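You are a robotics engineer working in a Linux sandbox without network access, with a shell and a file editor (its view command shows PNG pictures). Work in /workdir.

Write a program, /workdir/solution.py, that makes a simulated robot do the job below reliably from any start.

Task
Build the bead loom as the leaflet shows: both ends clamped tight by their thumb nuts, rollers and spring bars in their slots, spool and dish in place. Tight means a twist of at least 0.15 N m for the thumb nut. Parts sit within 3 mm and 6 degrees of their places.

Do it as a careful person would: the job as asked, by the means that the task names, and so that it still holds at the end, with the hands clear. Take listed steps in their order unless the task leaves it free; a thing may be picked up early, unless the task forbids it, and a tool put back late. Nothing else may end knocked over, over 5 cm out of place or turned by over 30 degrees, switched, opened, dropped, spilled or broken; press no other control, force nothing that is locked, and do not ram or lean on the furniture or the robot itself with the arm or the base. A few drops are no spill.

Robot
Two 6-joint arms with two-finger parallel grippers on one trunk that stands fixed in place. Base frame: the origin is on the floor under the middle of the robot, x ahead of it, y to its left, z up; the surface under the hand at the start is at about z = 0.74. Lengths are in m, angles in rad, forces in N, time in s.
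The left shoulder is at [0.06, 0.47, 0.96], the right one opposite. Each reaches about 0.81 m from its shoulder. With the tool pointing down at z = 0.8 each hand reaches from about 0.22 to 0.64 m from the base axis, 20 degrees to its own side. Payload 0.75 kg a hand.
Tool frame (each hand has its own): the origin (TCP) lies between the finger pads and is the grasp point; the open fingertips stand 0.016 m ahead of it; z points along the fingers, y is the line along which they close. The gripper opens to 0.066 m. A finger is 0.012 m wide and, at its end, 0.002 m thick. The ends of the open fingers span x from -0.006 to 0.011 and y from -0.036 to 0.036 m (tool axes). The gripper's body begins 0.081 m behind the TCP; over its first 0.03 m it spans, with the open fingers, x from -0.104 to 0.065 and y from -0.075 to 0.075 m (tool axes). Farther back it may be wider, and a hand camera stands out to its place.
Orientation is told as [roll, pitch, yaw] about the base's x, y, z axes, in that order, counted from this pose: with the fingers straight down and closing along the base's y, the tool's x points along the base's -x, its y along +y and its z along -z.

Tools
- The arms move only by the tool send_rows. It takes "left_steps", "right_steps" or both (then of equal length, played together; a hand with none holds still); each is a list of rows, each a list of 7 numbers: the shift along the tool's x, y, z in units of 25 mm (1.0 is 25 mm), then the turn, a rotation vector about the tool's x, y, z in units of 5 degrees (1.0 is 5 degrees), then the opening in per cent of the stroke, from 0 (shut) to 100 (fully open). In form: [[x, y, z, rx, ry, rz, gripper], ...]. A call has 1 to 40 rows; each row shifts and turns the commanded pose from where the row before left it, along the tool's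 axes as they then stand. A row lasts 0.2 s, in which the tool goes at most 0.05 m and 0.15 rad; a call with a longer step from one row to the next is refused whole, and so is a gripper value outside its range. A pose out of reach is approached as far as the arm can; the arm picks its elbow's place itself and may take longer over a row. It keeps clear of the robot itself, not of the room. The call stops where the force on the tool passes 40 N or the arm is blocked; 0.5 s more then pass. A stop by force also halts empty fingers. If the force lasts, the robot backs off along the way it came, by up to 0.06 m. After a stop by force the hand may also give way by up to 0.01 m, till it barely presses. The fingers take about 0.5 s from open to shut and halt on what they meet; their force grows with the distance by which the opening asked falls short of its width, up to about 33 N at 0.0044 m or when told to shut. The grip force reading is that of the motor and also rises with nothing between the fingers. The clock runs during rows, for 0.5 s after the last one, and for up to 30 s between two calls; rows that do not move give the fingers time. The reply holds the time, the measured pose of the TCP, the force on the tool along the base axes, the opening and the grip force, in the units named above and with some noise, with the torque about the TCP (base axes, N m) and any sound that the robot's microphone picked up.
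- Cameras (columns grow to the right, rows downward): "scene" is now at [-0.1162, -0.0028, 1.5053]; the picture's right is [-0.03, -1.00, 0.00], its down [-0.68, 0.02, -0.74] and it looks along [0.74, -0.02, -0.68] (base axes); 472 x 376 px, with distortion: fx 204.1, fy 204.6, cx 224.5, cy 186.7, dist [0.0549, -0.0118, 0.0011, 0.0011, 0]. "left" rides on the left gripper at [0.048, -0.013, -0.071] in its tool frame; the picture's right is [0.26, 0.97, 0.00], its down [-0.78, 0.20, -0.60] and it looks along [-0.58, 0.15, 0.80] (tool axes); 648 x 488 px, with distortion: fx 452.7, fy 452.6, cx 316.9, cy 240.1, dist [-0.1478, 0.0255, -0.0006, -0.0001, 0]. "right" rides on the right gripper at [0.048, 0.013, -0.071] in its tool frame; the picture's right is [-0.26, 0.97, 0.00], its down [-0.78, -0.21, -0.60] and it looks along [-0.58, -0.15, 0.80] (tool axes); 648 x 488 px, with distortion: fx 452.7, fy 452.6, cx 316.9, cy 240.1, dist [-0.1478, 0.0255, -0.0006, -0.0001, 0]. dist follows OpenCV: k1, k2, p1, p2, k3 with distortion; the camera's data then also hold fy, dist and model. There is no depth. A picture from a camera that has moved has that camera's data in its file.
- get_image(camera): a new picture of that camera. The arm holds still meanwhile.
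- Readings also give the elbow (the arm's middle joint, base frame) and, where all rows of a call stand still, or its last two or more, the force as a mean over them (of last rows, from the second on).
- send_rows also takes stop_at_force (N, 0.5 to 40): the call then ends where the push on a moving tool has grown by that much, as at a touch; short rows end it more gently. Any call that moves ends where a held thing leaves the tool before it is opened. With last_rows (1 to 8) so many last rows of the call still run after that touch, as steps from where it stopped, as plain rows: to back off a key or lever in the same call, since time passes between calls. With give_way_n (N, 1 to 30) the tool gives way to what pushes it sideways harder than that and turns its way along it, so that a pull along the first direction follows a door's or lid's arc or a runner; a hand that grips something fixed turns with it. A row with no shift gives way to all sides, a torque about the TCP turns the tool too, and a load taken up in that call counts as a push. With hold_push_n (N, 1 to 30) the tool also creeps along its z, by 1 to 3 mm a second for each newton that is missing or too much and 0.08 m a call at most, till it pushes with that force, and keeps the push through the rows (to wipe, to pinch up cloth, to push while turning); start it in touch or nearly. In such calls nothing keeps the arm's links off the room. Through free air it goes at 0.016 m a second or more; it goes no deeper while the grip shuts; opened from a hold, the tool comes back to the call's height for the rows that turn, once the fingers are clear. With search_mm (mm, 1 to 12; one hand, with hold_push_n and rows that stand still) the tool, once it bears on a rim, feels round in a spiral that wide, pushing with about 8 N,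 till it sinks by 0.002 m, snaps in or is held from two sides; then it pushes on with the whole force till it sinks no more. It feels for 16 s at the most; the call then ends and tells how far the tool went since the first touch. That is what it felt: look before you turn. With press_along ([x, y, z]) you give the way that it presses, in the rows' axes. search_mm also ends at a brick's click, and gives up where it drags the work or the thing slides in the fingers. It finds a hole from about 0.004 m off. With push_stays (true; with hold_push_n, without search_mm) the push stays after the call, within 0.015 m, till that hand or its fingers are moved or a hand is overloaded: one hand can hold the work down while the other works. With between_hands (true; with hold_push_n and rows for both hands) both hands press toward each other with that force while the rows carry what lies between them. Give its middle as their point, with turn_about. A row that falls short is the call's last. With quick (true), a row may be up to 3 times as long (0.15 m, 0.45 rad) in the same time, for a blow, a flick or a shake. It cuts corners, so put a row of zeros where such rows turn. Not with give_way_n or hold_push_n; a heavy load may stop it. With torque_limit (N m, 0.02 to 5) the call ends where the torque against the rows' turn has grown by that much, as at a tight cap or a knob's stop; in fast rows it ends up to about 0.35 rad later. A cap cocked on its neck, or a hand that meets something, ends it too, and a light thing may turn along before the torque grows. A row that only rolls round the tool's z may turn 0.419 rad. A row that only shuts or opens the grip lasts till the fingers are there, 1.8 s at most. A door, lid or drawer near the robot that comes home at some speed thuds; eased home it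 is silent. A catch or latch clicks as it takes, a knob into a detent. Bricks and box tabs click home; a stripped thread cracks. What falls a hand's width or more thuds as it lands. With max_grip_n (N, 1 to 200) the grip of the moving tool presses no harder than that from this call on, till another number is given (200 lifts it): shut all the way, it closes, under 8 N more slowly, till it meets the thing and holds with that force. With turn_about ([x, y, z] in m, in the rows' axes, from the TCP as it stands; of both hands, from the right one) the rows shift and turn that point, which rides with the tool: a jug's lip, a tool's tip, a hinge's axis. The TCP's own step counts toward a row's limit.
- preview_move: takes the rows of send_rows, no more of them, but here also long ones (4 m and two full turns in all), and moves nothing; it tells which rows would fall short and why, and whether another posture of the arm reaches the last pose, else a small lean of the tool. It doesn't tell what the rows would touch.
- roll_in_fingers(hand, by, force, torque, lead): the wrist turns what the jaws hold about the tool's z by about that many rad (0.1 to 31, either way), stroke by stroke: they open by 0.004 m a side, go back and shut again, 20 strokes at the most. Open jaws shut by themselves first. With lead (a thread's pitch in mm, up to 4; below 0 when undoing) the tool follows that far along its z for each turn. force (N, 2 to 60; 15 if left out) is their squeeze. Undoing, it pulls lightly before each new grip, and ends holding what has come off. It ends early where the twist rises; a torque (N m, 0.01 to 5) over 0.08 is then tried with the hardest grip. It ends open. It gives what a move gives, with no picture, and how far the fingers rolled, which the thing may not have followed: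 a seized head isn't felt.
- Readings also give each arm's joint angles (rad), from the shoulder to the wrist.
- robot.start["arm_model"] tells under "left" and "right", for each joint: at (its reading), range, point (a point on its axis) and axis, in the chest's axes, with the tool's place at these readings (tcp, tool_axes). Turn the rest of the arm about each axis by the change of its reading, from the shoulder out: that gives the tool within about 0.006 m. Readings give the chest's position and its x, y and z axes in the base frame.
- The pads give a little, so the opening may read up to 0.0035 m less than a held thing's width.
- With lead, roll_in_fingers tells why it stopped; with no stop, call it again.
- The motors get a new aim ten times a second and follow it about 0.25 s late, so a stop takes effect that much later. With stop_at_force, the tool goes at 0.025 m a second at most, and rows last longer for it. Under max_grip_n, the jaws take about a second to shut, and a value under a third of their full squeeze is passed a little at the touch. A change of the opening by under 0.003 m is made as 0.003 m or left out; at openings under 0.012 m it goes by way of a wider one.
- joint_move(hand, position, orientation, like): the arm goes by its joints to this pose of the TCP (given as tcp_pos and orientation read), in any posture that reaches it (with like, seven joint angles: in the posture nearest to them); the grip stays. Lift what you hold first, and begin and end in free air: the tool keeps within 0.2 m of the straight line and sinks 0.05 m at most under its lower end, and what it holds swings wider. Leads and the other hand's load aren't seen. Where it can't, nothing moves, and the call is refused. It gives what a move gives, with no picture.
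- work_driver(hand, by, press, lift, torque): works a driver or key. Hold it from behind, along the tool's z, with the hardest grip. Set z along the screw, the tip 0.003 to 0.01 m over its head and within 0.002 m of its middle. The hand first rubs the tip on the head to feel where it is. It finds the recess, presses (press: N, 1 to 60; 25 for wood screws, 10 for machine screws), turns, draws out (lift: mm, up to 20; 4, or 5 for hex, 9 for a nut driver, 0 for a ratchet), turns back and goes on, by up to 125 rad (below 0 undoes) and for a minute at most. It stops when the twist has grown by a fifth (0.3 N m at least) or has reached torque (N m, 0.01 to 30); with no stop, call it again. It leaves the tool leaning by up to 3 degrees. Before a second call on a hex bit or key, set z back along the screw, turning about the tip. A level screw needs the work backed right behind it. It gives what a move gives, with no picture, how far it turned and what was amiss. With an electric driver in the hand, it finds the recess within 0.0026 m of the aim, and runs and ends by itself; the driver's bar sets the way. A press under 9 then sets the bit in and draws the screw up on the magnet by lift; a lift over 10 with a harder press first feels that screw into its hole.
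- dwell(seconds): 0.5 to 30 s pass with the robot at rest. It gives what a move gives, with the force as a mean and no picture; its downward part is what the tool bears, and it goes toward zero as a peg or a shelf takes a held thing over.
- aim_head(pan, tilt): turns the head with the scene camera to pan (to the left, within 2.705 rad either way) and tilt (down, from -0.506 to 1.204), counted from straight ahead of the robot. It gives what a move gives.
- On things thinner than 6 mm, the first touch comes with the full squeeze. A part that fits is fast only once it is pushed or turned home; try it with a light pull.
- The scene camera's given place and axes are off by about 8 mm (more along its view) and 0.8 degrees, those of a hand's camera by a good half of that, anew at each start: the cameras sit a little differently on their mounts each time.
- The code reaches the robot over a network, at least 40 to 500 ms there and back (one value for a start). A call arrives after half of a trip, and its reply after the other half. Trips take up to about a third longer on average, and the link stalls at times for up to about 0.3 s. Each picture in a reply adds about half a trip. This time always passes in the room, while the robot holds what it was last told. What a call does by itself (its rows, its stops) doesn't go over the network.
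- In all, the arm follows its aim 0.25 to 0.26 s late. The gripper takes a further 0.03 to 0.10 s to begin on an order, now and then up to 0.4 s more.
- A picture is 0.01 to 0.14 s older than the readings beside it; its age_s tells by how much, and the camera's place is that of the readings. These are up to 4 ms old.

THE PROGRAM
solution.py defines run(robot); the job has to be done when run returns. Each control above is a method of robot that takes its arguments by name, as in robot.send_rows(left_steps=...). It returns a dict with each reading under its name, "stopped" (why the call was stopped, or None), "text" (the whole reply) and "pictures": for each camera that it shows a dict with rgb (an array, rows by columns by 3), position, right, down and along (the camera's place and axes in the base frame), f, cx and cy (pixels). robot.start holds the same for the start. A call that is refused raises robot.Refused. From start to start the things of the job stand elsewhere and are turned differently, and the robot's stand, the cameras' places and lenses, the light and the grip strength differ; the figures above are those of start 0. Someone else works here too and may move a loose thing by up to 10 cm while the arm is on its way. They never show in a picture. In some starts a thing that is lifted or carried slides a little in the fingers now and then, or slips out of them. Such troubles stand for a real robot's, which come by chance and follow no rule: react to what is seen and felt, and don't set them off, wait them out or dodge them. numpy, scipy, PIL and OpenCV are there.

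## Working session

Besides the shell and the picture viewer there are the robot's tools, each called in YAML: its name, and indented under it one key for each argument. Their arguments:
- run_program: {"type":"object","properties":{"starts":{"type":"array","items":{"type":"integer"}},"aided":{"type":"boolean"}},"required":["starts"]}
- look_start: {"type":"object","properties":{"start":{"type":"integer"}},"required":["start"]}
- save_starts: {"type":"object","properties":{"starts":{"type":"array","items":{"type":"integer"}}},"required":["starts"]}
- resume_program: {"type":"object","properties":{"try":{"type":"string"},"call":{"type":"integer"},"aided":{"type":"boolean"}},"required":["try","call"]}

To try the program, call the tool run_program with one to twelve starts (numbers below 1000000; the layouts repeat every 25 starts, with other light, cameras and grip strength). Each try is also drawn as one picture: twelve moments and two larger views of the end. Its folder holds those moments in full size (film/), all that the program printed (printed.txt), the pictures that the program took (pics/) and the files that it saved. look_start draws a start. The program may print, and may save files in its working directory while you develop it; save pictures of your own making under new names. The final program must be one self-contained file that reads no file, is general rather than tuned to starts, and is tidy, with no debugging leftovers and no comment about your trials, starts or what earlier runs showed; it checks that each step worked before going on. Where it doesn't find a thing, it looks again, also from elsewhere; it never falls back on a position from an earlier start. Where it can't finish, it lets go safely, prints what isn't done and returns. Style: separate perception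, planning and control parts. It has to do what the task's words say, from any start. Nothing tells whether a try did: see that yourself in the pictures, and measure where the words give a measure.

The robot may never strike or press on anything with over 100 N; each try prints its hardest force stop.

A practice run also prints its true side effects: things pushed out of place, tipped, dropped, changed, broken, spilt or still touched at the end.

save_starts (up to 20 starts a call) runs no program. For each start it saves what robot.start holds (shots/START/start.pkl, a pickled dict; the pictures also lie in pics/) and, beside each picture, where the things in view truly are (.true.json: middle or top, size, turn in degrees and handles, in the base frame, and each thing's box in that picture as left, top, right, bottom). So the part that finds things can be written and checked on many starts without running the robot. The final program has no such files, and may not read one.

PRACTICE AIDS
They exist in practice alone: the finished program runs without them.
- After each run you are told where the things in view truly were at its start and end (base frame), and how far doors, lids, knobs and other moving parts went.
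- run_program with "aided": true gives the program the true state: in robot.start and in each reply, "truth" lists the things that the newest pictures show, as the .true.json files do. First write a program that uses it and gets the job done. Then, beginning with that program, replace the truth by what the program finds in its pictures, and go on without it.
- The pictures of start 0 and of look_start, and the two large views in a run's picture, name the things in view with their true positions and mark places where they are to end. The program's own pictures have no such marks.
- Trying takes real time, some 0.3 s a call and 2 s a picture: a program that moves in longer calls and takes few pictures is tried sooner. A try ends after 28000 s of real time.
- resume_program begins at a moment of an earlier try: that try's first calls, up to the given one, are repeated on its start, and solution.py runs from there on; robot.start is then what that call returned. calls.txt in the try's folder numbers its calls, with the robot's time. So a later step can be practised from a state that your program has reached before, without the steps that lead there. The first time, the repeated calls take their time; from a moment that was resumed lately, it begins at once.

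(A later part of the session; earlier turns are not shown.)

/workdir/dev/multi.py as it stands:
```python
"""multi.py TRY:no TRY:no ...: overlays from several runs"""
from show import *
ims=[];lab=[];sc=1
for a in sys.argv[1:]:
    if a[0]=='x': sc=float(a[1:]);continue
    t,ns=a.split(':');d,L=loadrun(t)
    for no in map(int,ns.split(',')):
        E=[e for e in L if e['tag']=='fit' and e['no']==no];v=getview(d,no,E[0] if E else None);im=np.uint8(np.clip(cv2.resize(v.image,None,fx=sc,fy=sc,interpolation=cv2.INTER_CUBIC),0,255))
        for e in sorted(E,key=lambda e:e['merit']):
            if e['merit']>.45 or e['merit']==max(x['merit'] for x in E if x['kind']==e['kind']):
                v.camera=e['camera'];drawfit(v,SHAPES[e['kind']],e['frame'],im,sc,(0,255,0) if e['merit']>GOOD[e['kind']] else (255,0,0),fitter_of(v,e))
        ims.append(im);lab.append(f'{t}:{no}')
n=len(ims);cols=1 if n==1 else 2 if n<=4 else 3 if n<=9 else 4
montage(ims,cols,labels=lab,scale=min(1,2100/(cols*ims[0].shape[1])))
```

run_program:
  starts: [128,104,107,109,110,111,112,113,114,115,116,117]

```text
start 128: the program ran to its end; ended at 965 s after 499 calls; force stops 0; side effects: none; picture: runs/035_start128/film.png
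truly, at the start (base frame, m): bead loom board middle [0.467, 0.02, 0.763], turned 28.0 degrees; bead loom end middle [0.406, 0.262, 0.771], turned 76.0 degrees; warp roller middle [0.623, 0.341, 0.756], turned -99.0 degrees; spring bar middle [0.617, 0.304, 0.755], turned -99.0 degrees; bead loom end middle [0.364, -0.212, 0.771], turned -53.0 degrees; warp roller middle [0.612, 0.266, 0.756], turned -99.0 degrees; spring bar middle [0.606, 0.229, 0.755], turned -99.0 degrees; bead dish middle [0.737, -0.215, 0.751], turned 179.0 degrees; warp spool middle [0.685, -0.156, 0.757], turned 172.0 degrees; thumb nut middle [0.473, -0.201, 0.747], turned 145.0 degrees; thumb nut middle [0.54, -0.196, 0.747], turned -143.0 degrees; roller rest middle [0.614, 0.285, 0.752], turned -99.0 degrees
truly, at the end (base frame, m): bead loom board middle [0.416, 0.059, 0.763], turned 38.0 degrees; bead loom end middle [0.496, 0.121, 0.791], turned 37.0 degrees; warp roller middle [0.302, -0.03, 0.79], turned -142.0 degrees; spring bar middle [0.327, -0.01, 0.816], turned -142.0 degrees; bead loom end middle [0.334, -0.003, 0.791], turned -142.0 degrees; warp roller middle [0.53, 0.146, 0.79], turned -143.0 degrees; spring bar middle [0.505, 0.127, 0.816], turned -143.0 degrees; bead dish middle [0.431, 0.039, 0.764], turned -94.0 degrees; warp spool middle [0.394, 0.088, 0.777], turned 170.0 degrees; thumb nut middle [0.466, 0.098, 0.777], turned -114.0 degrees; thumb nut middle [0.365, 0.02, 0.777], turned -146.0 degrees; roller rest middle [0.613, 0.284, 0.752], turned -97.0 degrees
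499 965s finished

start 104: the program ran to its end; ended at 1403 s after 647 calls; force stops 0; side effects: none; picture: runs/035_start104/film.png
truly, at the start (base frame, m): bead loom board middle [0.478, 0.11, 0.763], turned 91.0 degrees; bead loom end middle [0.346, 0.377, 0.771], turned 3.0 degrees; warp roller middle [0.63, 0.406, 0.756], turned -78.0 degrees; spring bar middle [0.638, 0.369, 0.755], turned -78.0 degrees; bead loom end middle [0.415, -0.258, 0.771], turned -20.0 degrees; warp roller middle [0.646, 0.332, 0.756], turned -78.0 degrees; spring bar middle [0.654, 0.294, 0.755], turned -78.0 degrees; bead dish middle [0.649, -0.2, 0.751], turned -82.0 degrees; warp spool middle [0.549, -0.137, 0.757], turned -74.0 degrees; thumb nut middle [0.577, 0.066, 0.747], turned -142.0 degrees; thumb nut middle [0.513, -0.217, 0.747], turned 148.0 degrees; roller rest middle [0.642, 0.35, 0.752], turned -78.0 degrees
truly, at the end (base frame, m): bead loom board middle [0.415, 0.085, 0.763], turned 47.0 degrees; bead loom end middle [0.485, 0.159, 0.791], turned 47.0 degrees; warp roller middle [0.514, 0.189, 0.79], turned -133.0 degrees; spring bar middle [0.492, 0.165, 0.816], turned -133.0 degrees; bead loom end middle [0.345, 0.01, 0.791], turned -134.0 degrees; warp roller middle [0.317, -0.021, 0.79], turned -133.0 degrees; spring bar middle [0.339, 0.002, 0.816], turned -134.0 degrees; bead dish middle [0.434, 0.067, 0.764], turned -26.0 degrees; warp spool middle [0.389, 0.109, 0.777], turned -17.0 degrees; thumb nut middle [0.459, 0.131, 0.777], turned -144.0 degrees; thumb nut middle [0.371, 0.038, 0.777], turned 131.0 degrees; loom peg middle [0.469, -0.688, 0.776], turned -90.0 degrees; roller rest middle [0.642, 0.35, 0.752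], turned -78.0 degrees; loom peg middle [0.513, -0.688, 0.776], turned -90.0 degrees; loom peg middle [0.469, -0.732, 0.776], turned -90.0 degrees; loom peg middle [0.557, -0.688, 0.776], turned -90.0 degrees
249 537s SETBACK the fingers slid off the nut
527 1175s SETBACK no posture for the next move
533 1189s SETBACK no posture for the next move
647 1402s finished

start 107: the program ran to its end; ended at 1099 s after 561 calls; force stops 0; side effects: none; picture: runs/035_start107/film.png
truly, at the start (base frame, m): bead loom board middle [0.444, 0.067, 0.763], turned -21.0 degrees; bead loom end middle [0.452, 0.323, 0.771], turned -60.0 degrees; warp roller middle [0.61, 0.342, 0.756], turned -90.0 degrees; spring bar middle [0.61, 0.304, 0.755], turned -90.0 degrees; bead loom end middle [0.405, -0.13, 0.771], turned -52.0 degrees; warp roller middle [0.61, 0.266, 0.756], turned -90.0 degrees; spring bar middle [0.61, 0.228, 0.755], turned -90.0 degrees; bead dish middle [0.606, -0.294, 0.751], turned -108.0 degrees; warp spool middle [0.567, -0.179, 0.757], turned 56.0 degrees; thumb nut middle [0.498, -0.164, 0.747], turned 46.0 degrees; thumb nut middle [0.478, -0.315, 0.747], turned 145.0 degrees; roller rest middle [0.61, 0.285, 0.752], turned -90.0 degrees
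truly, at the end (base frame, m): bead loom board middle [0.421, 0.058, 0.763], turned 33.0 degrees; bead loom end middle [0.336, 0.003, 0.791], turned -147.0 degrees; warp roller middle [0.302, -0.021, 0.79], turned -147.0 degrees; spring bar middle [0.328, -0.003, 0.816], turned -146.0 degrees; bead loom end middle [0.507, 0.114, 0.791], turned 33.0 degrees; warp roller middle [0.542, 0.136, 0.79], turned -147.0 degrees; spring bar middle [0.516, 0.119, 0.816], turned -148.0 degrees; bead dish middle [0.436, 0.037, 0.764], turned -65.0 degrees; warp spool middle [0.402, 0.089, 0.777], turned 69.0 degrees; thumb nut middle [0.368, 0.023, 0.777], turned 178.0 degrees; thumb nut middle [0.475, 0.093, 0.777], turned 20.0 degrees; roller rest middle [0.608, 0.288, 0.752], turned -89.0 degrees
231 484s SETBACK the left arm was stopped: stopped in row 24 (left hand): the held thing left the tool; the co
376 828s SETBACK the left arm was stopped: stopped in row 36 (left hand): the held thing left the tool; the co
561 1099s finished

start 109: the program ran to its end; ended at 1626 s after 763 calls; force stops 0; side effects: none; picture: runs/035_start109/film.png
truly, at the start (base frame, m): bead loom board middle [0.418, 0.055, 0.763], turned 156.0 degrees; bead loom end middle [0.383, 0.25, 0.771], turned 160.0 degrees; warp roller middle [0.616, 0.383, 0.756], turned -92.0 degrees; spring bar middle [0.615, 0.345, 0.755], turned -92.0 degrees; bead loom end middle [0.393, -0.168, 0.771], turned 72.0 degrees; warp roller middle [0.614, 0.307, 0.756], turned -92.0 degrees; spring bar middle [0.612, 0.269, 0.755], turned -92.0 degrees; bead dish middle [0.605, -0.172, 0.751], turned -154.0 degrees; warp spool middle [0.564, -0.336, 0.757], turned -101.0 degrees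; thumb nut middle [0.484, -0.103, 0.747], turned -101.0 degrees; thumb nut middle [0.506, -0.312, 0.747], turned 149.0 degrees
truly, at the end (base frame, m): bead loom board middle [0.432, 0.065, 0.763], turned -145.0 degrees; bead loom end middle [0.348, 0.007, 0.791], turned -145.0 degrees; warp roller middle [0.55, 0.148, 0.79], turned -145.0 degrees; spring bar middle [0.34, 0.001, 0.816], turned -145.0 degrees; bead loom end middle [0.516, 0.124, 0.791], turned 35.0 degrees; warp roller middle [0.314, -0.017, 0.79], turned -145.0 degrees; spring bar middle [0.524, 0.129, 0.816], turned -145.0 degrees; bead dish middle [0.417, 0.087, 0.764], turned -99.0 degrees; warp spool middle [0.452, 0.036, 0.777], turned -67.0 degrees; thumb nut middle [0.379, 0.029, 0.777], turned -136.0 degrees; thumb nut middle [0.484, 0.102, 0.777], turned 23.0 degrees; roller rest middle [0.608, 0.328, 0.752], turned -92.0 degrees
526 1235s SETBACK the left arm was stopped: stopped in row 35 (left hand): the held thing left the tool; the c
548 1286s SETBACK the left arm was stopped: stopped in row 36 (left hand): the held thing left the tool; the c
590 1361s SETBACK the left arm was stopped: stopped in row 37 (left hand): the held thing left the tool; the c
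763 1626s finished

start 110: the program ran to its end; ended at 1119 s after 573 calls; force stops 0; side effects: none; picture: runs/035_start110/film.png
truly, at the start (base frame, m): bead loom board middle [0.47, 0.079, 0.763], turned -168.0 degrees; bead loom end middle [0.489, 0.318, 0.771], turned 176.0 degrees; warp roller middle [0.619, 0.389, 0.756], turned -100.0 degrees; spring bar middle [0.613, 0.352, 0.755], turned -100.0 degrees; bead loom end middle [0.365, -0.283, 0.771], turned -121.0 degrees; warp roller middle [0.606, 0.314, 0.756], turned -100.0 degrees; spring bar middle [0.6, 0.277, 0.755], turned -100.0 degrees; bead dish middle [0.531, -0.222, 0.751], turned 53.0 degrees; warp spool middle [0.634, -0.207, 0.757], turned -23.0 degrees; thumb nut middle [0.502, -0.05, 0.747], turned -62.0 degrees; thumb nut middle [0.495, -0.299, 0.747], turned 55.0 degrees; roller rest middle [0.609, 0.332, 0.752], turned -100.0 degrees
truly, at the end (base frame, m): bead loom board middle [0.432, 0.082, 0.763], turned -143.0 degrees; bead loom end middle [0.351, 0.02, 0.791], turned -143.0 degrees; warp roller middle [0.318, -0.006, 0.79], turned -143.0 degrees; spring bar middle [0.343, 0.014, 0.816], turned -143.0 degrees; bead loom end middle [0.514, 0.143, 0.791], turned 38.0 degrees; warp roller middle [0.547, 0.168, 0.79], turned -142.0 degrees; spring bar middle [0.522, 0.149, 0.816], turned -142.0 degrees; bead dish middle [0.417, 0.103, 0.764], turned 100.0 degrees; warp spool middle [0.454, 0.053, 0.777], turned 16.0 degrees; thumb nut middle [0.483, 0.121, 0.777], turned 3.0 degrees; thumb nut middle [0.382, 0.043, 0.777], turned 11.0 degrees; roller rest middle [0.605, 0.335, 0.752], turned -100.0 degrees
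167 255s SETBACK the right arm was stopped: stopped in row 4 (right hand): the held thing left the tool; the c
573 1119s finished

start 111: the program ran to its end; ended at 931 s after 480 calls; force stops 0; side effects: none; picture: runs/035_start111/film.png
truly, at the start (base frame, m): bead loom board middle [0.437, -0.05, 0.763], turned -166.0 degrees; bead loom end middle [0.346, 0.211, 0.771], turned -125.0 degrees; warp roller middle [0.579, 0.314, 0.756], turned -78.0 degrees; spring bar middle [0.587, 0.277, 0.755], turned -78.0 degrees; bead loom end middle [0.291, -0.264, 0.771], turned 15.0 degrees; warp roller middle [0.594, 0.24, 0.756], turned -78.0 degrees; spring bar middle [0.602, 0.203, 0.755], turned -78.0 degrees; bead dish middle [0.686, -0.343, 0.751], turned 30.0 degrees; warp spool middle [0.656, -0.216, 0.757], turned -167.0 degrees; loom peg middle [0.469, -0.788, 0.776], turned -90.0 degrees; loom peg middle [0.469, -0.832, 0.776], turned -90.0 degrees; loom peg middle [0.513, -0.788, 0.776], turned -90.0 degrees; loom peg middle [0.513, -0.832, 0.776], turned -90.0 degrees; loom peg middle [0.557, -0.788, 0.776], turned -90.0 degrees; loom peg rack middle [0.535, -0.81, 0.752], turned -90.0 degrees; loom peg middle [0.557, -0.832, 0.776], turned -90.0 degrees
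truly, at the end (base frame, m): bead loom board middle [0.384, 0.06, 0.763], turned -135.0 degrees; bead loom end middle [0.456, 0.132, 0.791], turned 46.0 degrees; warp roller middle [0.486, 0.162, 0.79], turned -134.0 degrees; spring bar middle [0.463, 0.139, 0.816], turned -134.0 degrees; bead loom end middle [0.312, -0.013, 0.791], turned -135.0 degrees; warp roller middle [0.283, -0.043, 0.79], turned -135.0 degrees; spring bar middle [0.306, -0.02, 0.816], turned -135.0 degrees; bead dish middle [0.366, 0.079, 0.764], turned 104.0 degrees; warp spool middle [0.409, 0.034, 0.777], turned -122.0 degrees; thumb nut middle [0.339, 0.014, 0.777], turned 77.0 degrees; thumb nut middle [0.429, 0.105, 0.777], turned -2.0 degrees; roller rest middle [0.589, 0.261, 0.752], turned -78.0 degrees
480 931s finished

start 112: the program ran to its end; ended at 1156 s after 586 calls; force stops 1, the hardest at 58 N; side effects: none; picture: runs/035_start112/film.png
truly, at the start (base frame, m): bead loom board middle [0.518, 0.058, 0.763], turned -10.0 degrees; bead loom end middle [0.369, 0.263, 0.771], turned 29.0 degrees; warp roller middle [0.587, 0.358, 0.756], turned -115.0 degrees; spring bar middle [0.57, 0.324, 0.755], turned -115.0 degrees; bead loom end middle [0.431, -0.241, 0.771], turned -99.0 degrees; warp roller middle [0.554, 0.289, 0.756], turned -115.0 degrees; spring bar middle [0.538, 0.255, 0.755], turned -115.0 degrees; bead dish middle [0.562, -0.182, 0.751], turned -4.0 degrees; warp spool middle [0.609, -0.246, 0.757], turned -71.0 degrees; thumb nut middle [0.642, -0.115, 0.747], turned 11.0 degrees; thumb nut middle [0.544, -0.324, 0.747], turned 83.0 degrees; loom peg middle [0.469, -0.788, 0.776], turned -90.0 degrees; loom peg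 middle [0.469, -0.832, 0.776], turned -90.0 degrees; loom peg middle [0.513, -0.788, 0.776], turned -90.0 degrees; loom peg middle [0.513, -0.832, 0.776], turned -90.0 degrees; loom peg middle [0.557, -0.788, 0.776], turned -90.0 degrees
truly, at the end (base frame, m): bead loom board middle [0.391, 0.052, 0.763], turned 36.0 degrees; bead loom end middle [0.309, -0.009, 0.791], turned -144.0 degrees; warp roller middle [0.508, 0.136, 0.79], turned -144.0 degrees; spring bar middle [0.482, 0.118, 0.816], turned -144.0 degrees; bead loom end middle [0.474, 0.112, 0.791], turned 36.0 degrees; warp roller middle [0.276, -0.033, 0.79], turned -144.0 degrees; spring bar middle [0.301, -0.015, 0.816], turned -144.0 degrees; bead dish middle [0.407, 0.031, 0.764], turned 32.0 degrees; warp spool middle [0.37, 0.081, 0.777], turned -34.0 degrees; thumb nut middle [0.443, 0.089, 0.777], turned 7.0 degrees; thumb nut middle [0.339, 0.014, 0.777], turned 68.0 degrees; roller rest middle [0.56, 0.306, 0.752], turned -115.0 degrees
58 133s SETBACK the left arm was stopped: stopped in row 4 (left hand): the force on the tool passed its limit
337 737s SETBACK the nut isn't seen between the fingers
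586 1156s finished

start 113: the program ran to its end; ended at 914 s after 461 calls; force stops 0; side effects: none; picture: runs/035_start113/film.png
truly, at the start (base frame, m): bead loom board middle [0.355, 0.073, 0.763], turned -51.0 degrees; bead loom end middle [0.512, 0.321, 0.771], turned 89.0 degrees; warp roller middle [0.615, 0.309, 0.756], turned -92.0 degrees; spring bar middle [0.613, 0.271, 0.755], turned -92.0 degrees; bead loom end middle [0.336, -0.295, 0.771], turned -59.0 degrees; warp roller middle [0.612, 0.233, 0.756], turned -92.0 degrees; spring bar middle [0.61, 0.195, 0.755], turned -92.0 degrees; bead dish middle [0.696, -0.276, 0.751], turned -152.0 degrees; warp spool middle [0.544, -0.145, 0.757], turned -119.0 degrees; thumb nut middle [0.566, -0.224, 0.747], turned -94.0 degrees; thumb nut middle [0.46, -0.355, 0.747], turned -19.0 degrees
truly, at the end (base frame, m): bead loom board middle [0.334, 0.104, 0.763], turned -80.0 degrees; bead loom end middle [0.316, 0.205, 0.791], turned 100.0 degrees; warp roller middle [0.308, 0.246, 0.79], turned -80.0 degrees; spring bar middle [0.315, 0.214, 0.816], turned -80.0 degrees; bead loom end middle [0.352, 0.004, 0.791], turned -79.0 degrees; warp roller middle [0.36, -0.037, 0.79], turned -79.0 degrees; spring bar middle [0.354, -0.006, 0.816], turned -79.0 degrees; bead dish middle [0.309, 0.1, 0.764], turned -102.0 degrees; warp spool middle [0.369, 0.111, 0.777], turned -99.0 degrees; thumb nut middle [0.345, 0.041, 0.777], turned -102.0 degrees; thumb nut middle [0.323, 0.167, 0.777], turned 64.0 degrees; roller rest middle [0.607, 0.257, 0.752], turned -93.0 degrees
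461 914s finished

start 114: the program ran to its end; ended at 1558 s after 658 calls; force stops 0; side effects: none; picture: runs/035_start114/film.png
truly, at the start (base frame, m): bead loom board middle [0.433, -0.026, 0.763], turned 16.0 degrees; bead loom end middle [0.329, 0.218, 0.771], turned 167.0 degrees; warp roller middle [0.538, 0.282, 0.756], turned -69.0 degrees; spring bar middle [0.551, 0.247, 0.755], turned -69.0 degrees; bead loom end middle [0.336, -0.225, 0.771], turned -114.0 degrees; warp roller middle [0.565, 0.211, 0.756], turned -69.0 degrees; spring bar middle [0.578, 0.176, 0.755], turned -69.0 degrees; bead dish middle [0.601, -0.3, 0.751], turned 117.0 degrees; warp spool middle [0.656, -0.19, 0.757], turned 106.0 degrees; thumb nut middle [0.554, -0.179, 0.747], turned -95.0 degrees; thumb nut middle [0.434, -0.316, 0.747], turned -160.0 degrees; roller rest middle [0.558, 0.229, 0.752], turned -69.0 degrees
truly, at the end (base frame, m): bead loom board middle [0.366, 0.047, 0.763], turned 42.0 degrees; bead loom end middle [0.442, 0.115, 0.791], turned 42.0 degrees; warp roller middle [0.259, -0.05, 0.79], turned -138.0 degrees; spring bar middle [0.449, 0.122, 0.816], turned -138.0 degrees; bead loom end middle [0.29, -0.021, 0.791], turned -138.0 degrees; warp roller middle [0.474, 0.143, 0.79], turned -138.0 degrees; spring bar middle [0.283, -0.028, 0.816], turned 42.0 degrees; bead dish middle [0.383, 0.028, 0.764], turned 172.0 degrees; warp spool middle [0.342, 0.074, 0.777], turned 158.0 degrees; thumb nut middle [0.414, 0.09, 0.777], turned -123.0 degrees; thumb nut middle [0.318, 0.005, 0.777], turned 146.0 degrees; roller rest middle [0.56, 0.223, 0.752], turned -70.0 degrees
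304 764s SETBACK the right arm was stopped: stopped in row 1 (right hand): the held thing left the tool; the c
323 795s SETBACK the right arm was stopped: stopped in row 1 (right hand): the held thing left the tool; the c
344 823s SETBACK the right arm was stopped: stopped in row 1 (right hand): the held thing left the tool; the c
363 853s SETBACK the right arm was stopped: stopped in row 1 (right hand): the held thing left the tool; the c
383 882s SETBACK the right arm was stopped: stopped in row 1 (right hand): the held thing left the tool; the c
658 1558s finished

start 115: the program ran to its end; ended at 1013 s after 471 calls; force stops 0; side effects: none; picture: runs/035_start115/film.png
truly, at the start (base frame, m): bead loom board middle [0.35, 0.072, 0.763], turned -105.0 degrees; bead loom end middle [0.522, 0.362, 0.771], turned 27.0 degrees; warp roller middle [0.616, 0.264, 0.756], turned -103.0 degrees; spring bar middle [0.608, 0.227, 0.755], turned -103.0 degrees; bead loom end middle [0.466, -0.277, 0.771], turned -81.0 degrees; warp roller middle [0.599, 0.19, 0.756], turned -103.0 degrees; spring bar middle [0.591, 0.153, 0.755], turned -103.0 degrees; bead dish middle [0.699, -0.227, 0.751], turned -143.0 degrees; warp spool middle [0.537, -0.162, 0.757], turned 25.0 degrees; thumb nut middle [0.482, -0.128, 0.747], turned -81.0 degrees; thumb nut middle [0.561, -0.319, 0.747], turned 39.0 degrees; roller rest middle [0.603, 0.208, 0.752], turned -103.0 degrees
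truly, at the end (base frame, m): bead loom board middle [0.355, 0.067, 0.763], turned -114.0 degrees; bead loom end middle [0.397, 0.16, 0.791], turned 65.0 degrees; warp roller middle [0.415, 0.197, 0.79], turned -115.0 degrees; spring bar middle [0.402, 0.169, 0.816], turned -115.0 degrees; bead loom end middle [0.313, -0.026, 0.791], turned -115.0 degrees; warp roller middle [0.295, -0.064, 0.79], turned -115.0 degrees; spring bar middle [0.309, -0.036, 0.816], turned -115.0 degrees; bead dish middle [0.331, 0.078, 0.764], turned -126.0 degrees; warp spool middle [0.388, 0.052, 0.777], turned 51.0 degrees; thumb nut middle [0.381, 0.125, 0.777], turned -59.0 degrees; thumb nut middle [0.328, 0.009, 0.777], turned 21.0 degrees; roller rest middle [0.598, 0.211, 0.752], turned -102.0 degrees
471 1012s finished

start 116: the program ran to its end; ended at 1388 s after 560 calls; force stops 1, the hardest at 40 N; side effects: none; picture: runs/035_start116/film.png
truly, at the start (base frame, m): bead loom board middle [0.412, 0.02, 0.763], turned 26.0 degrees; bead loom end middle [0.35, 0.323, 0.771], turned -131.0 degrees; warp roller middle [0.543, 0.359, 0.756], turned -86.0 degrees; spring bar middle [0.546, 0.322, 0.755], turned -86.0 degrees; bead loom end middle [0.328, -0.332, 0.771], turned 42.0 degrees; warp roller middle [0.548, 0.284, 0.756], turned -86.0 degrees; spring bar middle [0.551, 0.246, 0.755], turned -86.0 degrees; bead dish middle [0.666, -0.268, 0.751], turned 90.0 degrees; warp spool middle [0.649, -0.107, 0.757], turned -45.0 degrees; thumb nut middle [0.448, -0.185, 0.747], turned -84.0 degrees; thumb nut middle [0.607, -0.26, 0.747], turned 132.0 degrees
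truly, at the end (base frame, m): bead loom board middle [0.362, 0.063, 0.763], turned 45.0 degrees; bead loom end middle [0.289, -0.009, 0.791], turned -135.0 degrees; warp roller middle [0.464, 0.164, 0.79], turned -135.0 degrees; spring bar middle [0.442, 0.142, 0.816], turned -135.0 degrees; bead loom end middle [0.434, 0.135, 0.791], turned 45.0 degrees; warp roller middle [0.26, -0.04, 0.79], turned -135.0 degrees; spring bar middle [0.283, -0.017, 0.816], turned -135.0 degrees; bead dish middle [0.38, 0.044, 0.764], turned 149.0 degrees; warp spool middle [0.337, 0.088, 0.777], turned 30.0 degrees; thumb nut middle [0.316, 0.017, 0.777], turned -91.0 degrees; thumb nut middle [0.407, 0.108, 0.777], turned 86.0 degrees; roller rest middle [0.542, 0.304, 0.752], turned -86.0 degrees
111 217s SETBACK the right arm was stopped: stopped in row 6 (right hand): the held thing left the tool; the c
135 297s SETBACK the right arm was stopped: stopped in row 5 (right hand): the held thing left the tool; the c
178 413s SETBACK the left arm was stopped: stopped in row 1 (left hand): the force on the tool passed its limi
184 420s SETBACK no room to grip the end
560 1388s finished

start 117: the program ran to its end; ended at 968 s after 473 calls; force stops 0; side effects: none; picture: runs/035_start117/film.png
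truly, at the start (base frame, m): bead loom board middle [0.48, 0.07, 0.763], turned -2.0 degrees; bead loom end middle [0.32, 0.225, 0.771], turned 39.0 degrees; warp roller middle [0.551, 0.305, 0.756], turned -65.0 degrees; spring bar middle [0.566, 0.271, 0.755], turned -65.0 degrees; bead loom end middle [0.458, -0.12, 0.771], turned 176.0 degrees; warp roller middle [0.582, 0.236, 0.756], turned -65.0 degrees; spring bar middle [0.598, 0.202, 0.755], turned -65.0 degrees; bead dish middle [0.626, -0.334, 0.751], turned -149.0 degrees; warp spool middle [0.502, -0.211, 0.757], turned 1.0 degrees; thumb nut middle [0.566, -0.169, 0.747], turned -97.0 degrees; thumb nut middle [0.452, -0.252, 0.747], turned 134.0 degrees; roller rest middle [0.575, 0.253, 0.752], turned -65.0 degrees
truly, at the end (base frame, m): bead loom board middle [0.359, 0.128, 0.763], turned -59.0 degrees; bead loom end middle [0.306, 0.215, 0.791], turned 121.0 degrees; warp roller middle [0.551, 0.305, 0.756], turned -65.0 degrees; spring bar middle [0.566, 0.271, 0.755], turned -65.0 degrees; bead loom end middle [0.412, 0.04, 0.792], turned -58.0 degrees; warp roller middle [0.582, 0.236, 0.756], turned -65.0 degrees; spring bar middle [0.598, 0.202, 0.755], turned -65.0 degrees; bead dish middle [0.626, -0.334, 0.751], turned -149.0 degrees; warp spool middle [0.502, -0.211, 0.757], turned 1.0 degrees; thumb nut middle [0.393, 0.07, 0.784], turned -33.0 degrees; thumb nut middle [0.326, 0.183, 0.777], turned 86.0 degrees; roller rest middle [0.575, 0.253, 0.752], turned -65.0 degrees
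180 291s SETBACK the right arm was stopped: stopped in row 4 (right hand): the held thing left the tool; the c
202 339s SETBACK no room to put the nut down
419 908s SETBACK the nut isn't seen between the fingers
431 920s SETBACK the nut isn't seen between the fingers
443 933s SETBACK the nut isn't seen between the fingers
455 946s SETBACK the nut isn't seen between the fingers
467 958s SETBACK the nut isn't seen between the fingers
not done: nut, roller, bar, spool, dish
473 968s finished
```

```bash
cd /workdir/dev; L=../runs/035_start112/log.txt; awk '$1>=50 && $1<=75' $L | cut -c1-175 | grep -v "fit.* m0.[0-3]" | tail -42; echo; L=../runs/035_start116/log.txt; awk '$1>=165 && $1<=190' $L | cut -c1-175 | grep -v "fit.* m0.[0-3]" | tail -52
```

```text
50 115s   fit 50 end  m0.86 e0.86 p0.82 s1.00 [-0.51  0.02  1.24 -0.28 -0.11 -0.04]
50 115s   cal [1.4 1.6 3.2 4.4 1.9 2.3 1.5 1.2 1.8 1.4 1.2 0.9 0.9 1.4 1.5]
51 119s   go r [ 400.76 -271.88  867.54] err [ 1.25 -0.42  0.71  0.34 -0.   -0.02] F [6.6, 1.9, -2.8] w65.9
52 119s   fit 52 end  m0.85 e0.85 p0.79 s1.00 [ 0.21 -0.38  0.03 -0.19 -0.02  0.02]
52 119s   cal [1.4 1.6 3.2 4.4 1.9 2.3 1.5 1.2 1.8 1.3 1.4 0.9 1.  1.3 1.3 1.2]
52 119s CHECKPOINT
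52 119s CARRY_OUT left end[369.8 268.1 740. ]->end[414.3  77.9 760. ] cost 1.5 lean 0
52 119s TAKE left end[369.8 268.1 740. ] 
53 124s   go r [ 318.77 -380.06 1003.38] err [-1.23 -0.06  3.38  0.08 -0.18  0.12] F [1.7, 0.0, -5.0] w65.9
54 129s   go l [387.58 297.36 888.76] err [ 1.45  0.05  0.1   0.17 -0.25 -0.14] F [-5.0, 3.1, 0.0] w65.9
55 129s   fit 55 end  m0.83 e0.83 p0.84 s0.99 [-3.75 -2.37  0.23 -0.25  0.01 -0.44]
56 131s   go l [333.77 247.96 845.58] err [-0.39 -0.13  1.55 -0.4   0.03  0.13] F [1.9, -0.5, 3.1] w65.9
57 132s   go l [332.77 248.99 826.65] err [-1.39  0.9  -0.38 -0.34 -0.04  0.2 ] F [1.2, -0.6, 3.3] w65.9
58 133s send_rows {} stopped: stopped in row 4 (left hand): the force on the tool passed its limit at 58 N (the readings are from after the stop); the commanded pose is now th
58 133s SETBACK the left arm was stopped: stopped in row 4 (left hand): the force on the tool passed its limit at 58 N (the readings are from after the stop); the commanded po
58 133s RECOVER
60 135s   grip 66.0 -> 65.9 0.0 [335.09 247.62 820.59]
61 136s   go l [336.44 247.95 873.72] err [ 1.35  0.33  3.72 -0.26 -0.41  0.11] F [0.2, 0.3, -5.7] w65.9
62 137s joint_move {'hand': 'left'} stopped: None 
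62 137s CHECKPOINT
62 137s CARRY_OUT left end[366.  265.7 740.2]->end[414.3  77.9 760. ] cost 1.4 lean 0
62 137s TAKE left end[366.  265.7 740.2] 
63 139s   go l [382.38 295.21 889.21] err [-0.23  0.26  0.32 -0.18 -0.13  0.3 ] F [-5.3, 3.3, -0.5] w65.9
64 139s   fit 64 end  m0.79 e0.79 p0.87 s1.00 [-51.08 -21.45   0.31  -0.32   0.04   6.42]
64 139s   fit 64 end  m0.79 e0.79 p0.87 s1.00 [-0.03  0.01  0.28 -0.29  0.04 -0.01]
65 141s   go l [328.48 272.49 890.63] err [ 0.32 -2.71  1.7  -0.   -0.06 -0.27] F [5.4, -4.6, -1.7] w65.9
66 141s   fit 66 end  m0.81 e0.81 p0.84 s0.88 [ 0.16 -0.21  0.17 -0.32  0.04  0.03]
67 143s   go l [284.89 223.31 845.92] err [-0.49  0.34  1.93  0.2   0.11 -0.16] F [0.4, -1.2, 1.9] w65.9
68 144s   go l [285.13 223.07 826.58] err [-0.26  0.1  -0.41  0.13  0.19 -0.15] F [1.8, -0.4, 3.1] w65.9
69 146s   go l [285.1  222.83 763.52] err [-0.28 -0.14 -0.66 -0.21 -0.28 -0.15] F [1.2, -1.1, 2.4] w65.9
70 146s   go l [286.04 221.22 759.31] err [ 0.66 -1.75  0.14 -0.27 -0.02  0.19] F [-4.3, 4.3, 3.4] w65.9
71 147s   go l [286.44 220.83 759.41] err [ 1.06 -2.15  0.24 -0.27 -0.03  0.25] F [-3.8, 3.7, 3.5] w65.9
72 148s   go l [285.46 223.88 757.85] err [ 0.08  0.91 -1.32  0.01 -0.23  0.35] F [2.7, -1.7, 3.3] w65.9
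73 150s   grip 0.0 -> 57.3 26.7 [284.74 224.12 757.24]
73 150s LIFT left end[315.1 244.1 740.2]
74 152s   go l [282.63 227.14 785.47] err [-2.12  3.03 -1.77  0.62  0.34  0.28] F [0.9, -0.5, -7.4] w57.3
74 152s BRING left end[414.3  77.9 760. ]
75 158s   go l [403.19  46.73 837.45] err [ 3.19  0.12 -1.82 -0.06 -0.26  0.18] F [-1.1, 1.2, 1.3] w57.3

165 390s   go r [258.7  111.34 780.79] err [-1.    0.5   0.68  0.06  0.06  0.12] F [-1.1, -2.5, 3.5] w57.0
166 391s   go r [258.7  111.44 780.69] err [-1.    0.6   3.98  0.06  0.06  0.12] F [-2.8, -10.2, 8.7] w57.0
166 391s RELEASE right end[263.9 120.6 740.5]
168 394s   grip 66.0 -> 65.9 0.0 [258.48 111.25 780.58]
169 396s   go r [253.16  99.49 846.43] err [ 1.55  0.67 -0.84 -0.04 -0.05  0.14] F [3.9, 15.0, -3.1] w65.9
169 396s CHECKPOINT
169 396s CARRY_OUT left end[265. 120. 740.]->end[423.5 146.8 760.4] cost 1.4 lean 0
169 396s TAKE left end[265. 120. 740.] 
170 401s   go r [ 319.28 -380.53 1001.38] err [-0.72 -0.53  1.38  0.11 -0.54  0.31] F [6.7, 2.9, 1.0] w65.9
171 405s   go l [261.28 149.05 885.83] err [ 1.83 -0.81  3.57 -0.31 -0.24  0.3 ] F [-3.4, 6.3, 0.2] w65.9
172 405s   fit 172 end  m0.88 e0.88 p0.74 s0.94 [ 0.18  0.73 -0.06 -0.23 -0.13  0.22]
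173 406s   go l [280.34 145.58 845.68] err [ 0.46 -0.83  1.87 -0.39 -0.47  0.07] F [-4.6, 6.2, 1.4] w65.9
174 408s   go l [279.57 145.89 826.78] err [-0.31 -0.53 -0.03 -0.21  0.05  0.02] F [1.0, -1.4, 3.7] w65.9
175 410s   go l [280.64 146.94 766.17] err [ 0.76  0.53  2.23 -0.28 -0.    0.16] F [0.2, -1.0, 11.0] w65.9
176 411s   go l [280.74 146.95 766.17] err [ 0.86  0.53  7.23 -0.28 -0.    0.16] F [-1.8, 4.6, 26.1] w65.9
177 412s   go l [280.84 147.05 766.17] err [ 0.96  0.63  7.23 -0.28 -0.01  0.05] F [-2.9, 6.9, 34.1] w65.9
178 413s send_rows {} stopped: stopped in row 1 (left hand): the force on the tool passed its limit at 40 N (the readings are from after the stop); the commanded pose is now t
178 413s SETBACK the left arm was stopped: stopped in row 1 (left hand): the force on the tool passed its limit at 40 N (the readings are from after the stop); the commanded p
178 413s RECOVER
180 415s   grip 66.0 -> 65.9 0.0 [281.05 146.95 766.66]
181 418s   go l [282.68 146.39 872.86] err [ 1.63 -0.56  2.86 -0.49 -0.26  0.23] F [0.4, 0.9, -6.3] w65.9
182 419s joint_move {'hand': 'left'} stopped: None 
182 419s CHECKPOINT
182 419s CARRY_OUT left end[265.2 120.7 739.9]->end[423.5 146.8 760.4] cost 1.4 lean 0
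182 419s TAKE left end[265.2 120.7 739.9] 
183 420s   go l [260.03 148.71 882.6 ] err [ 0.58 -1.98  0.41 -0.15 -0.31 -0.03] F [4.7, -6.8, -3.0] w65.9
184 420s   fit 184 end  m0.77 e0.77 p0.81 s0.89 [-18.64  38.18  -0.36  -0.23  -0.18   0.46]
184 420s   fit 184 end  m0.77 e0.77 p0.81 s0.89 [ 0.    0.02 -0.33 -0.21 -0.18 -0.  ]
184 420s SETBACK no room to grip the end
184 420s RECOVER
186 423s   grip 66.0 -> 65.9 0.0 [259.41 149.8  882.17]
187 424s   go l [259.53 149.71 882.38] err [ 0.12 -0.09  0.22 -0.1   0.05 -0.  ] F [-1.2, 3.0, -1.5] w65.9
188 425s joint_move {'hand': 'left'} stopped: None 
188 425s CHECKPOINT
188 425s CARRY_OUT left end[246.5 158.9 739.7]->end[423.5 146.8 760.4] cost 1.6 lean 0
188 425s TAKE left end[246.5 158.9 739.7] 
189 432s   go l [251.38 129.06 881.24] err [-0.96 -0.19 -0.68 -0.07  0.13  0.05] F [-3.7, 6.7, -0.2] w65.9
190 432s   fit 190 end  m0.87 e0.87 p0.74 s0.91 [-0.25 -0.51  0.05 -0.14  0.06  0.01]
```

```bash
cd /workdir/dev; L=../runs/035_start117/log.txt; grep -n "CARRY_OUT\|TIGHTEN\|SLIDE\|SETBACK" $L | cut -c1-150; awk '$1>=405 && $1<=432' $L | cut -c1-175 | tail -62
```

```text
89:52 110s CARRY_OUT left end[323.4 229.8 740. ]->end[377.3  76.3 760. ] cost 1.4 lean 0
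124:78 153s SLIDE_BOARD left end[377.2  76.1 760.2]  
174:123 203s CARRY_OUT right end[ 457.7 -118.3  740. ]->end[280. -30. 740.] cost 4.1 lean 0
199:142 233s CARRY_OUT left end[280. -30. 740.]->end[427.2  66.8 759.8] cost 1.4 lean 0
236:170 272s CARRY_OUT right nut[ 565.3 -167.6  739.6]->nut[405.6  98.6 769.6] cost 2.2 lean 28
250:180 291s SETBACK the right arm was stopped: stopped in row 4 (right hand): the held thing left the tool; the commanded pose is now the measured on
337:194 316s CARRY_OUT right nut[ 452.2 -250.5  739.3]->nut[405.6  98.6 769.6] cost 2.3 lean 28
349:202 339s SETBACK no room to put the nut down
366:214 354s CARRY_OUT left nut[280.  30. 740.]->nut[333.7 204.6 769.4] cost 0.2 lean 0
399:238 388s TIGHTEN nut[333.8 204.8 769.3]
530:341 747s CARRY_OUT right nut[ 602.7 -192.   754.3]->nut[325.  -45.  752.7] cost 7.1 lean 42
558:363 793s CARRY_OUT right nut[325.  -45.  752.7]->nut[ 250. -135.  740.] cost 1.8 lean 45
583:382 852s CARRY_OUT left nut[ 250. -135.  740.]->nut[394.9  72.1 769.5] cost 1.2 lean 28
622:411 899s TIGHTEN nut[390.6  75.7 770. ]
632:419 908s SETBACK the nut isn't seen between the fingers
638:423 914s TIGHTEN nut[390.6  75.8 769.6]
648:431 920s SETBACK the nut isn't seen between the fingers
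654:435 926s TIGHTEN nut[390.7  75.6 769.5]
664:443 933s SETBACK the nut isn't seen between the fingers
670:447 939s TIGHTEN nut[390.7  75.6 769.5]
680:455 946s SETBACK the nut isn't seen between the fingers
686:459 951s TIGHTEN nut[390.6  75.6 769.4]
696:467 958s SETBACK the nut isn't seen between the fingers
406 894s   grip 37.7 -> 37.8 0.0 [393.44  73.08 803.56]
407 895s   go l [392.69  86.63 837.52] err [ 2.35 -1.59  5.26 -0.26 -0.29  0.3 ] F [6.8, -5.9, -4.0] w37.8
407 895s CONFIRM left nut[394.9  72.  770. ]
408 896s   go l [364.89 140.03 854.11] err [ 0.27  0.56  1.69  0.29  0.   -0.33] F [6.9, -5.2, -3.1] w65.8
409 896s   fit 409 loom01  m0.79 e0.79 p0.74 s0.42 [-3.85  4.02  0.53 -0.07  0.13 -0.53]
409 896s   fit 409 nut  m0.33 e0.36 p0.56 s1.00 [-0.07  0.34  0.26 -0.9   0.82 -0.  ]
410 899s   go l [378.56 116.35 907.46] err [ 0.34 -1.11  2.32 -0.77 -0.27  0.08] F [-5.8, 7.2, -1.1] w65.8
411 899s   fit 411 loom01  m0.77 e0.77 p0.70 s0.44 [-0.03 -0.15  0.3  -0.12 -0.12  0.26]
411 899s   fit 411 nut  m0.53 e0.53 p0.62 s1.00 [ 0.99 -0.38  4.43  1.09  2.27 -0.01]
411 899s CHECKPOINT
411 899s TIGHTEN nut[390.6  75.7 770. ]
412 902s   go l [367.54  87.57 869.94] err [ 1.03 -0.7   1.29 -0.06  0.01 -0.11] F [-5.1, 6.2, 1.0] w65.8
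413 902s   fit 413 loom01  m0.84 e0.84 p0.82 s0.42 [ 0.38 -0.03  0.04 -0.02 -0.11 -0.25]
414 904s   go l [393.72  72.91 824.85] err [ 1.26  0.16  0.8  -0.16 -0.09  0.45] F [-7.3, 8.0, 0.5] w37.8
415 905s   go l [392.14  74.41 806.35] err [-0.33  1.66 -0.7   0.14  0.17  0.42] F [1.8, -1.8, 3.6] w37.8
416 906s   go l [392.57  73.85 796.54] err [ 0.11  1.1  -0.08  0.19  0.22  0.1 ] F [-1.2, 0.3, 2.7] w37.8
417 907s   go l [392.83  73.4  791.65] err [0.36 0.65 0.03 0.07 0.09 0.07] F [1.2, -1.0, 3.4] w37.8
418 908s   grip 37.7 -> 37.8 0.1 [392.83  73.5  790.75]
419 908s   fit 419 loom01  m0.71 e0.71 p0.84 s0.27 [-0.5   0.13  0.77 -0.12  0.07  0.18]
419 908s   fit 419 nut held m0.32 e0.32 p0.72 s1.00 [ 3.82 -7.55 -5.54  0.31  0.06 -0.  ]
419 908s SETBACK the nut isn't seen between the fingers
419 908s RECOVER
421 910s   grip 47.8 -> 47.9 0.0 [393.34  73.89 790.67]
422 912s   go l [393.53  73.71 870.97] err [ 0.19 -0.18  0.97 -0.07 -0.05  0.03] F [0.1, -0.5, -5.2] w47.9
423 914s joint_move {'hand': 'left'} stopped: None 
423 914s CHECKPOINT
423 914s TIGHTEN nut[390.6  75.8 769.6]
424 915s   go l [366.64  86.64 868.37] err [ 0.18 -1.72  0.14  0.03 -0.13 -0.28] F [7.2, -9.4, -2.8] w65.8
425 915s   fit 425 loom01  m0.79 e0.79 p0.82 s0.44 [-0.07 -0.34  0.56  0.04 -0.07  0.1 ]
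426 916s   go l [391.43  73.22 823.04] err [-0.76  0.54 -1.44  0.04  0.12 -0.06] F [-7.3, 7.5, 0.8] w37.8
427 918s   go l [391.24  73.61 806.56] err [-0.96  0.93 -0.93  0.17  0.12  0.09] F [1.1, -1.1, 3.6] w37.8
428 918s   go l [391.48  73.25 796.15] err [-0.71  0.57 -0.91  0.3   0.23  0.05] F [-0.5, -0.2, 2.9] w37.8
429 919s   go l [391.85  73.11 791.75] err [-0.35  0.43 -0.31  0.24  0.21  0.09] F [0.6, -0.7, 3.2] w37.8
430 920s   grip 37.7 -> 37.8 0.0 [391.65  73.51 790.85]
431 920s   fit 431 loom01  m0.76 e0.76 p0.82 s0.25 [ 0.19  0.19  0.23 -0.08  0.11 -0.13]
431 920s   fit 431 nut held m0.27 e0.27 p0.70 s1.00 [ 3.14 -6.    1.87  0.09 -0.24  0.  ]
431 920s SETBACK the nut isn't seen between the fingers
431 920s RECOVER
```

```bash
cd /workdir/dev; L=../runs/035_start117/log.txt; awk '$1>=382 && $1<=406' $L | cut -c1-150; python multi.py 035_start117:393,396,409,411,413,419
```

```text
382 852s   go r [ 274.34 -148.53  784.57] err [ 0.15 -1.4  -0.67 -0.15 -0.01 -0.21] F [-0.5, -0.2, -5.4] w37.8
382 852s CHECKPOINT
382 852s CARRY_OUT left nut[ 250. -135.  740.]->nut[394.9  72.1 769.5] cost 1.2 lean 28
382 852s TAKE left nut[ 250. -135.  740.] 
383 858s   go r [ 319.27 -380.21 1001.7 ] err [-0.73 -0.21  1.7   0.1  -0.26 -0.07] F [5.7, 2.6, 0.3] w37.8
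384 863s   go l [261.15 -91.32 799.11] err [-1.81  0.37 -1.91  0.26 -0.12  0.05] F [-5.4, 10.5, 2.7] w65.8
385 863s   fit 385 nut  m0.96 e0.96 p0.75 s1.00 [ 0.66  1.75 -0.35  0.22 -0.11  0.  ]
386 865s   go l [ 258.54 -117.38  788.21] err [-0.49  1.38 -0.63  0.09 -0.12 -0.03] F [-6.8, 13.4, 2.1] w37.8
387 866s   go l [ 256.93 -127.48  774.96] err [ 1.89 -1.81  1.14 -0.33 -0.39  0.2 ] F [-1.6, 3.7, 2.8] w37.8
388 867s   go l [ 253.17 -122.18  767.35] err [-1.87  3.5  -6.48  0.73  0.17 -0.34] F [1.9, -4.8, 1.0] w37.8
389 868s   go l [ 254.07 -126.82  775.39] err [-0.96 -1.14  1.57  0.    0.24 -0.17] F [-0.5, 2.4, -3.4] w37.8
390 869s   go l [ 254.03 -126.63  764.95] err [ 0.64  1.9  -2.69  0.37  0.11 -0.1 ] F [-5.8, 13.1, 2.5] w37.8
391 870s   go l [ 252.92 -130.26  762.16] err [ 0.7   0.3  -1.07  0.19  0.02 -0.12] F [-7.2, 14.3, 2.6] w37.8
392 871s   grip 0.0 -> 24.9 20.4 [ 253.05 -130.76  761.86]
392 871s LIFT left nut[ 250.7 -133.2  739.7]
393 873s   go l [ 253.16 -130.06  787.84] err [ 0.11  0.71 -4.02  0.31 -0.07  0.12] F [5.7, -12.5, -5.5] w24.9
393 873s BRING left nut[394.9  72.1 769.5]
394 882s   go l [395.78 100.3  846.32] err [ 1.55 -0.04  1.87 -0.24 -0.13  0.26] F [0.6, 0.5, 2.7] w24.9
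395 882s   fit 395 nut held m0.81 e0.81 p0.86 s0.97 [ 1.6  -0.15  1.95  0.02  0.15 -0.01]
395 882s   fit 395 loom01  m0.74 e0.76 p0.83 s0.21 [-0.25 -0.16  0.58 -0.05  0.13  0.17]
396 883s   go l [390.78  74.37 834.59] err [-3.66 -0.45 -2.83  0.18  0.11 -0.26] F [-5.5, 6.1, 1.3] w24.9
397 884s   go l [394.78  73.31 820.31] err [ 0.33 -1.51  0.89  0.18  0.26 -0.08] F [-5.9, 4.6, 2.0] w24.9
398 884s   fit 398 nut held m0.82 e0.82 p0.85 s0.97 [-0.05  0.02  0.03 -0.04 -0.13  0.02]
398 884s INSERT left nut[394.9  72.  770. ] 
399 885s   go l [396.05  71.94 815.12] err [ 1.59 -2.88  2.69 -0.68 -0.4  -0.21] F [1.8, -0.9, 2.5] w24.9
400 886s   go l [395.28  73.66 813.13] err [ 0.83 -1.17  0.71 -0.34 -0.15 -0.  ] F [-0.2, 0.0, 0.7] w24.9
401 887s   go l [396.21  74.97 805.58] err [ 1.76  0.15  1.44 -0.11 -0.17  0.14] F [1.2, -1.4, 3.4] w24.9
402 888s   go l [396.3   72.98 804.39] err [ 1.85 -1.84  7.16 -0.63 -0.31  0.52] F [-1.7, 1.8, 9.2] w24.9
403 890s   go l [391.23  77.35 800.06] err [-3.23  2.52 -8.32  0.96  0.76 -0.68] F [6.3, -6.2, -8.6] w24.9
404 892s   go l [393.51  73.14 803.47] err [-0.94 -1.68  6.25 -0.43 -0.14 -0.05] F [-5.8, 4.7, 11.1] w24.9
404 892s RELEASE left nut[394.   70.1 778.8]
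406 894s   grip 37.7 -> 37.8 0.0 [393.44  73.08 803.56]Traceback (most recent call last):
  File "/workdir/dev/multi.py", line 8, in <module>
    E=[e for e in L if e['tag']=='fit' and e['no']==no];v=getview(d,no,E[0] if E else None);im=np.uint8(np.clip(cv2.resize(v.image,None,fx=sc,fy=sc,interpolation=cv2.INTER_CUBIC),0,255))
                                                          ~~~~~~~^^^^^^^^^^^^^^^^^^^^^^^^^^
  File "/workdir/dev/show.py", line 5, in getview
    f=fs[calls.index(no)-len(calls)];p=json.load(open(f[:-4]+'.json'));p['rgb']=cv2.imread(f)[...,::-1].copy();v=View(p)
         ~~~~~~~~~~~^^^^
ValueError: 393 is not in list
```

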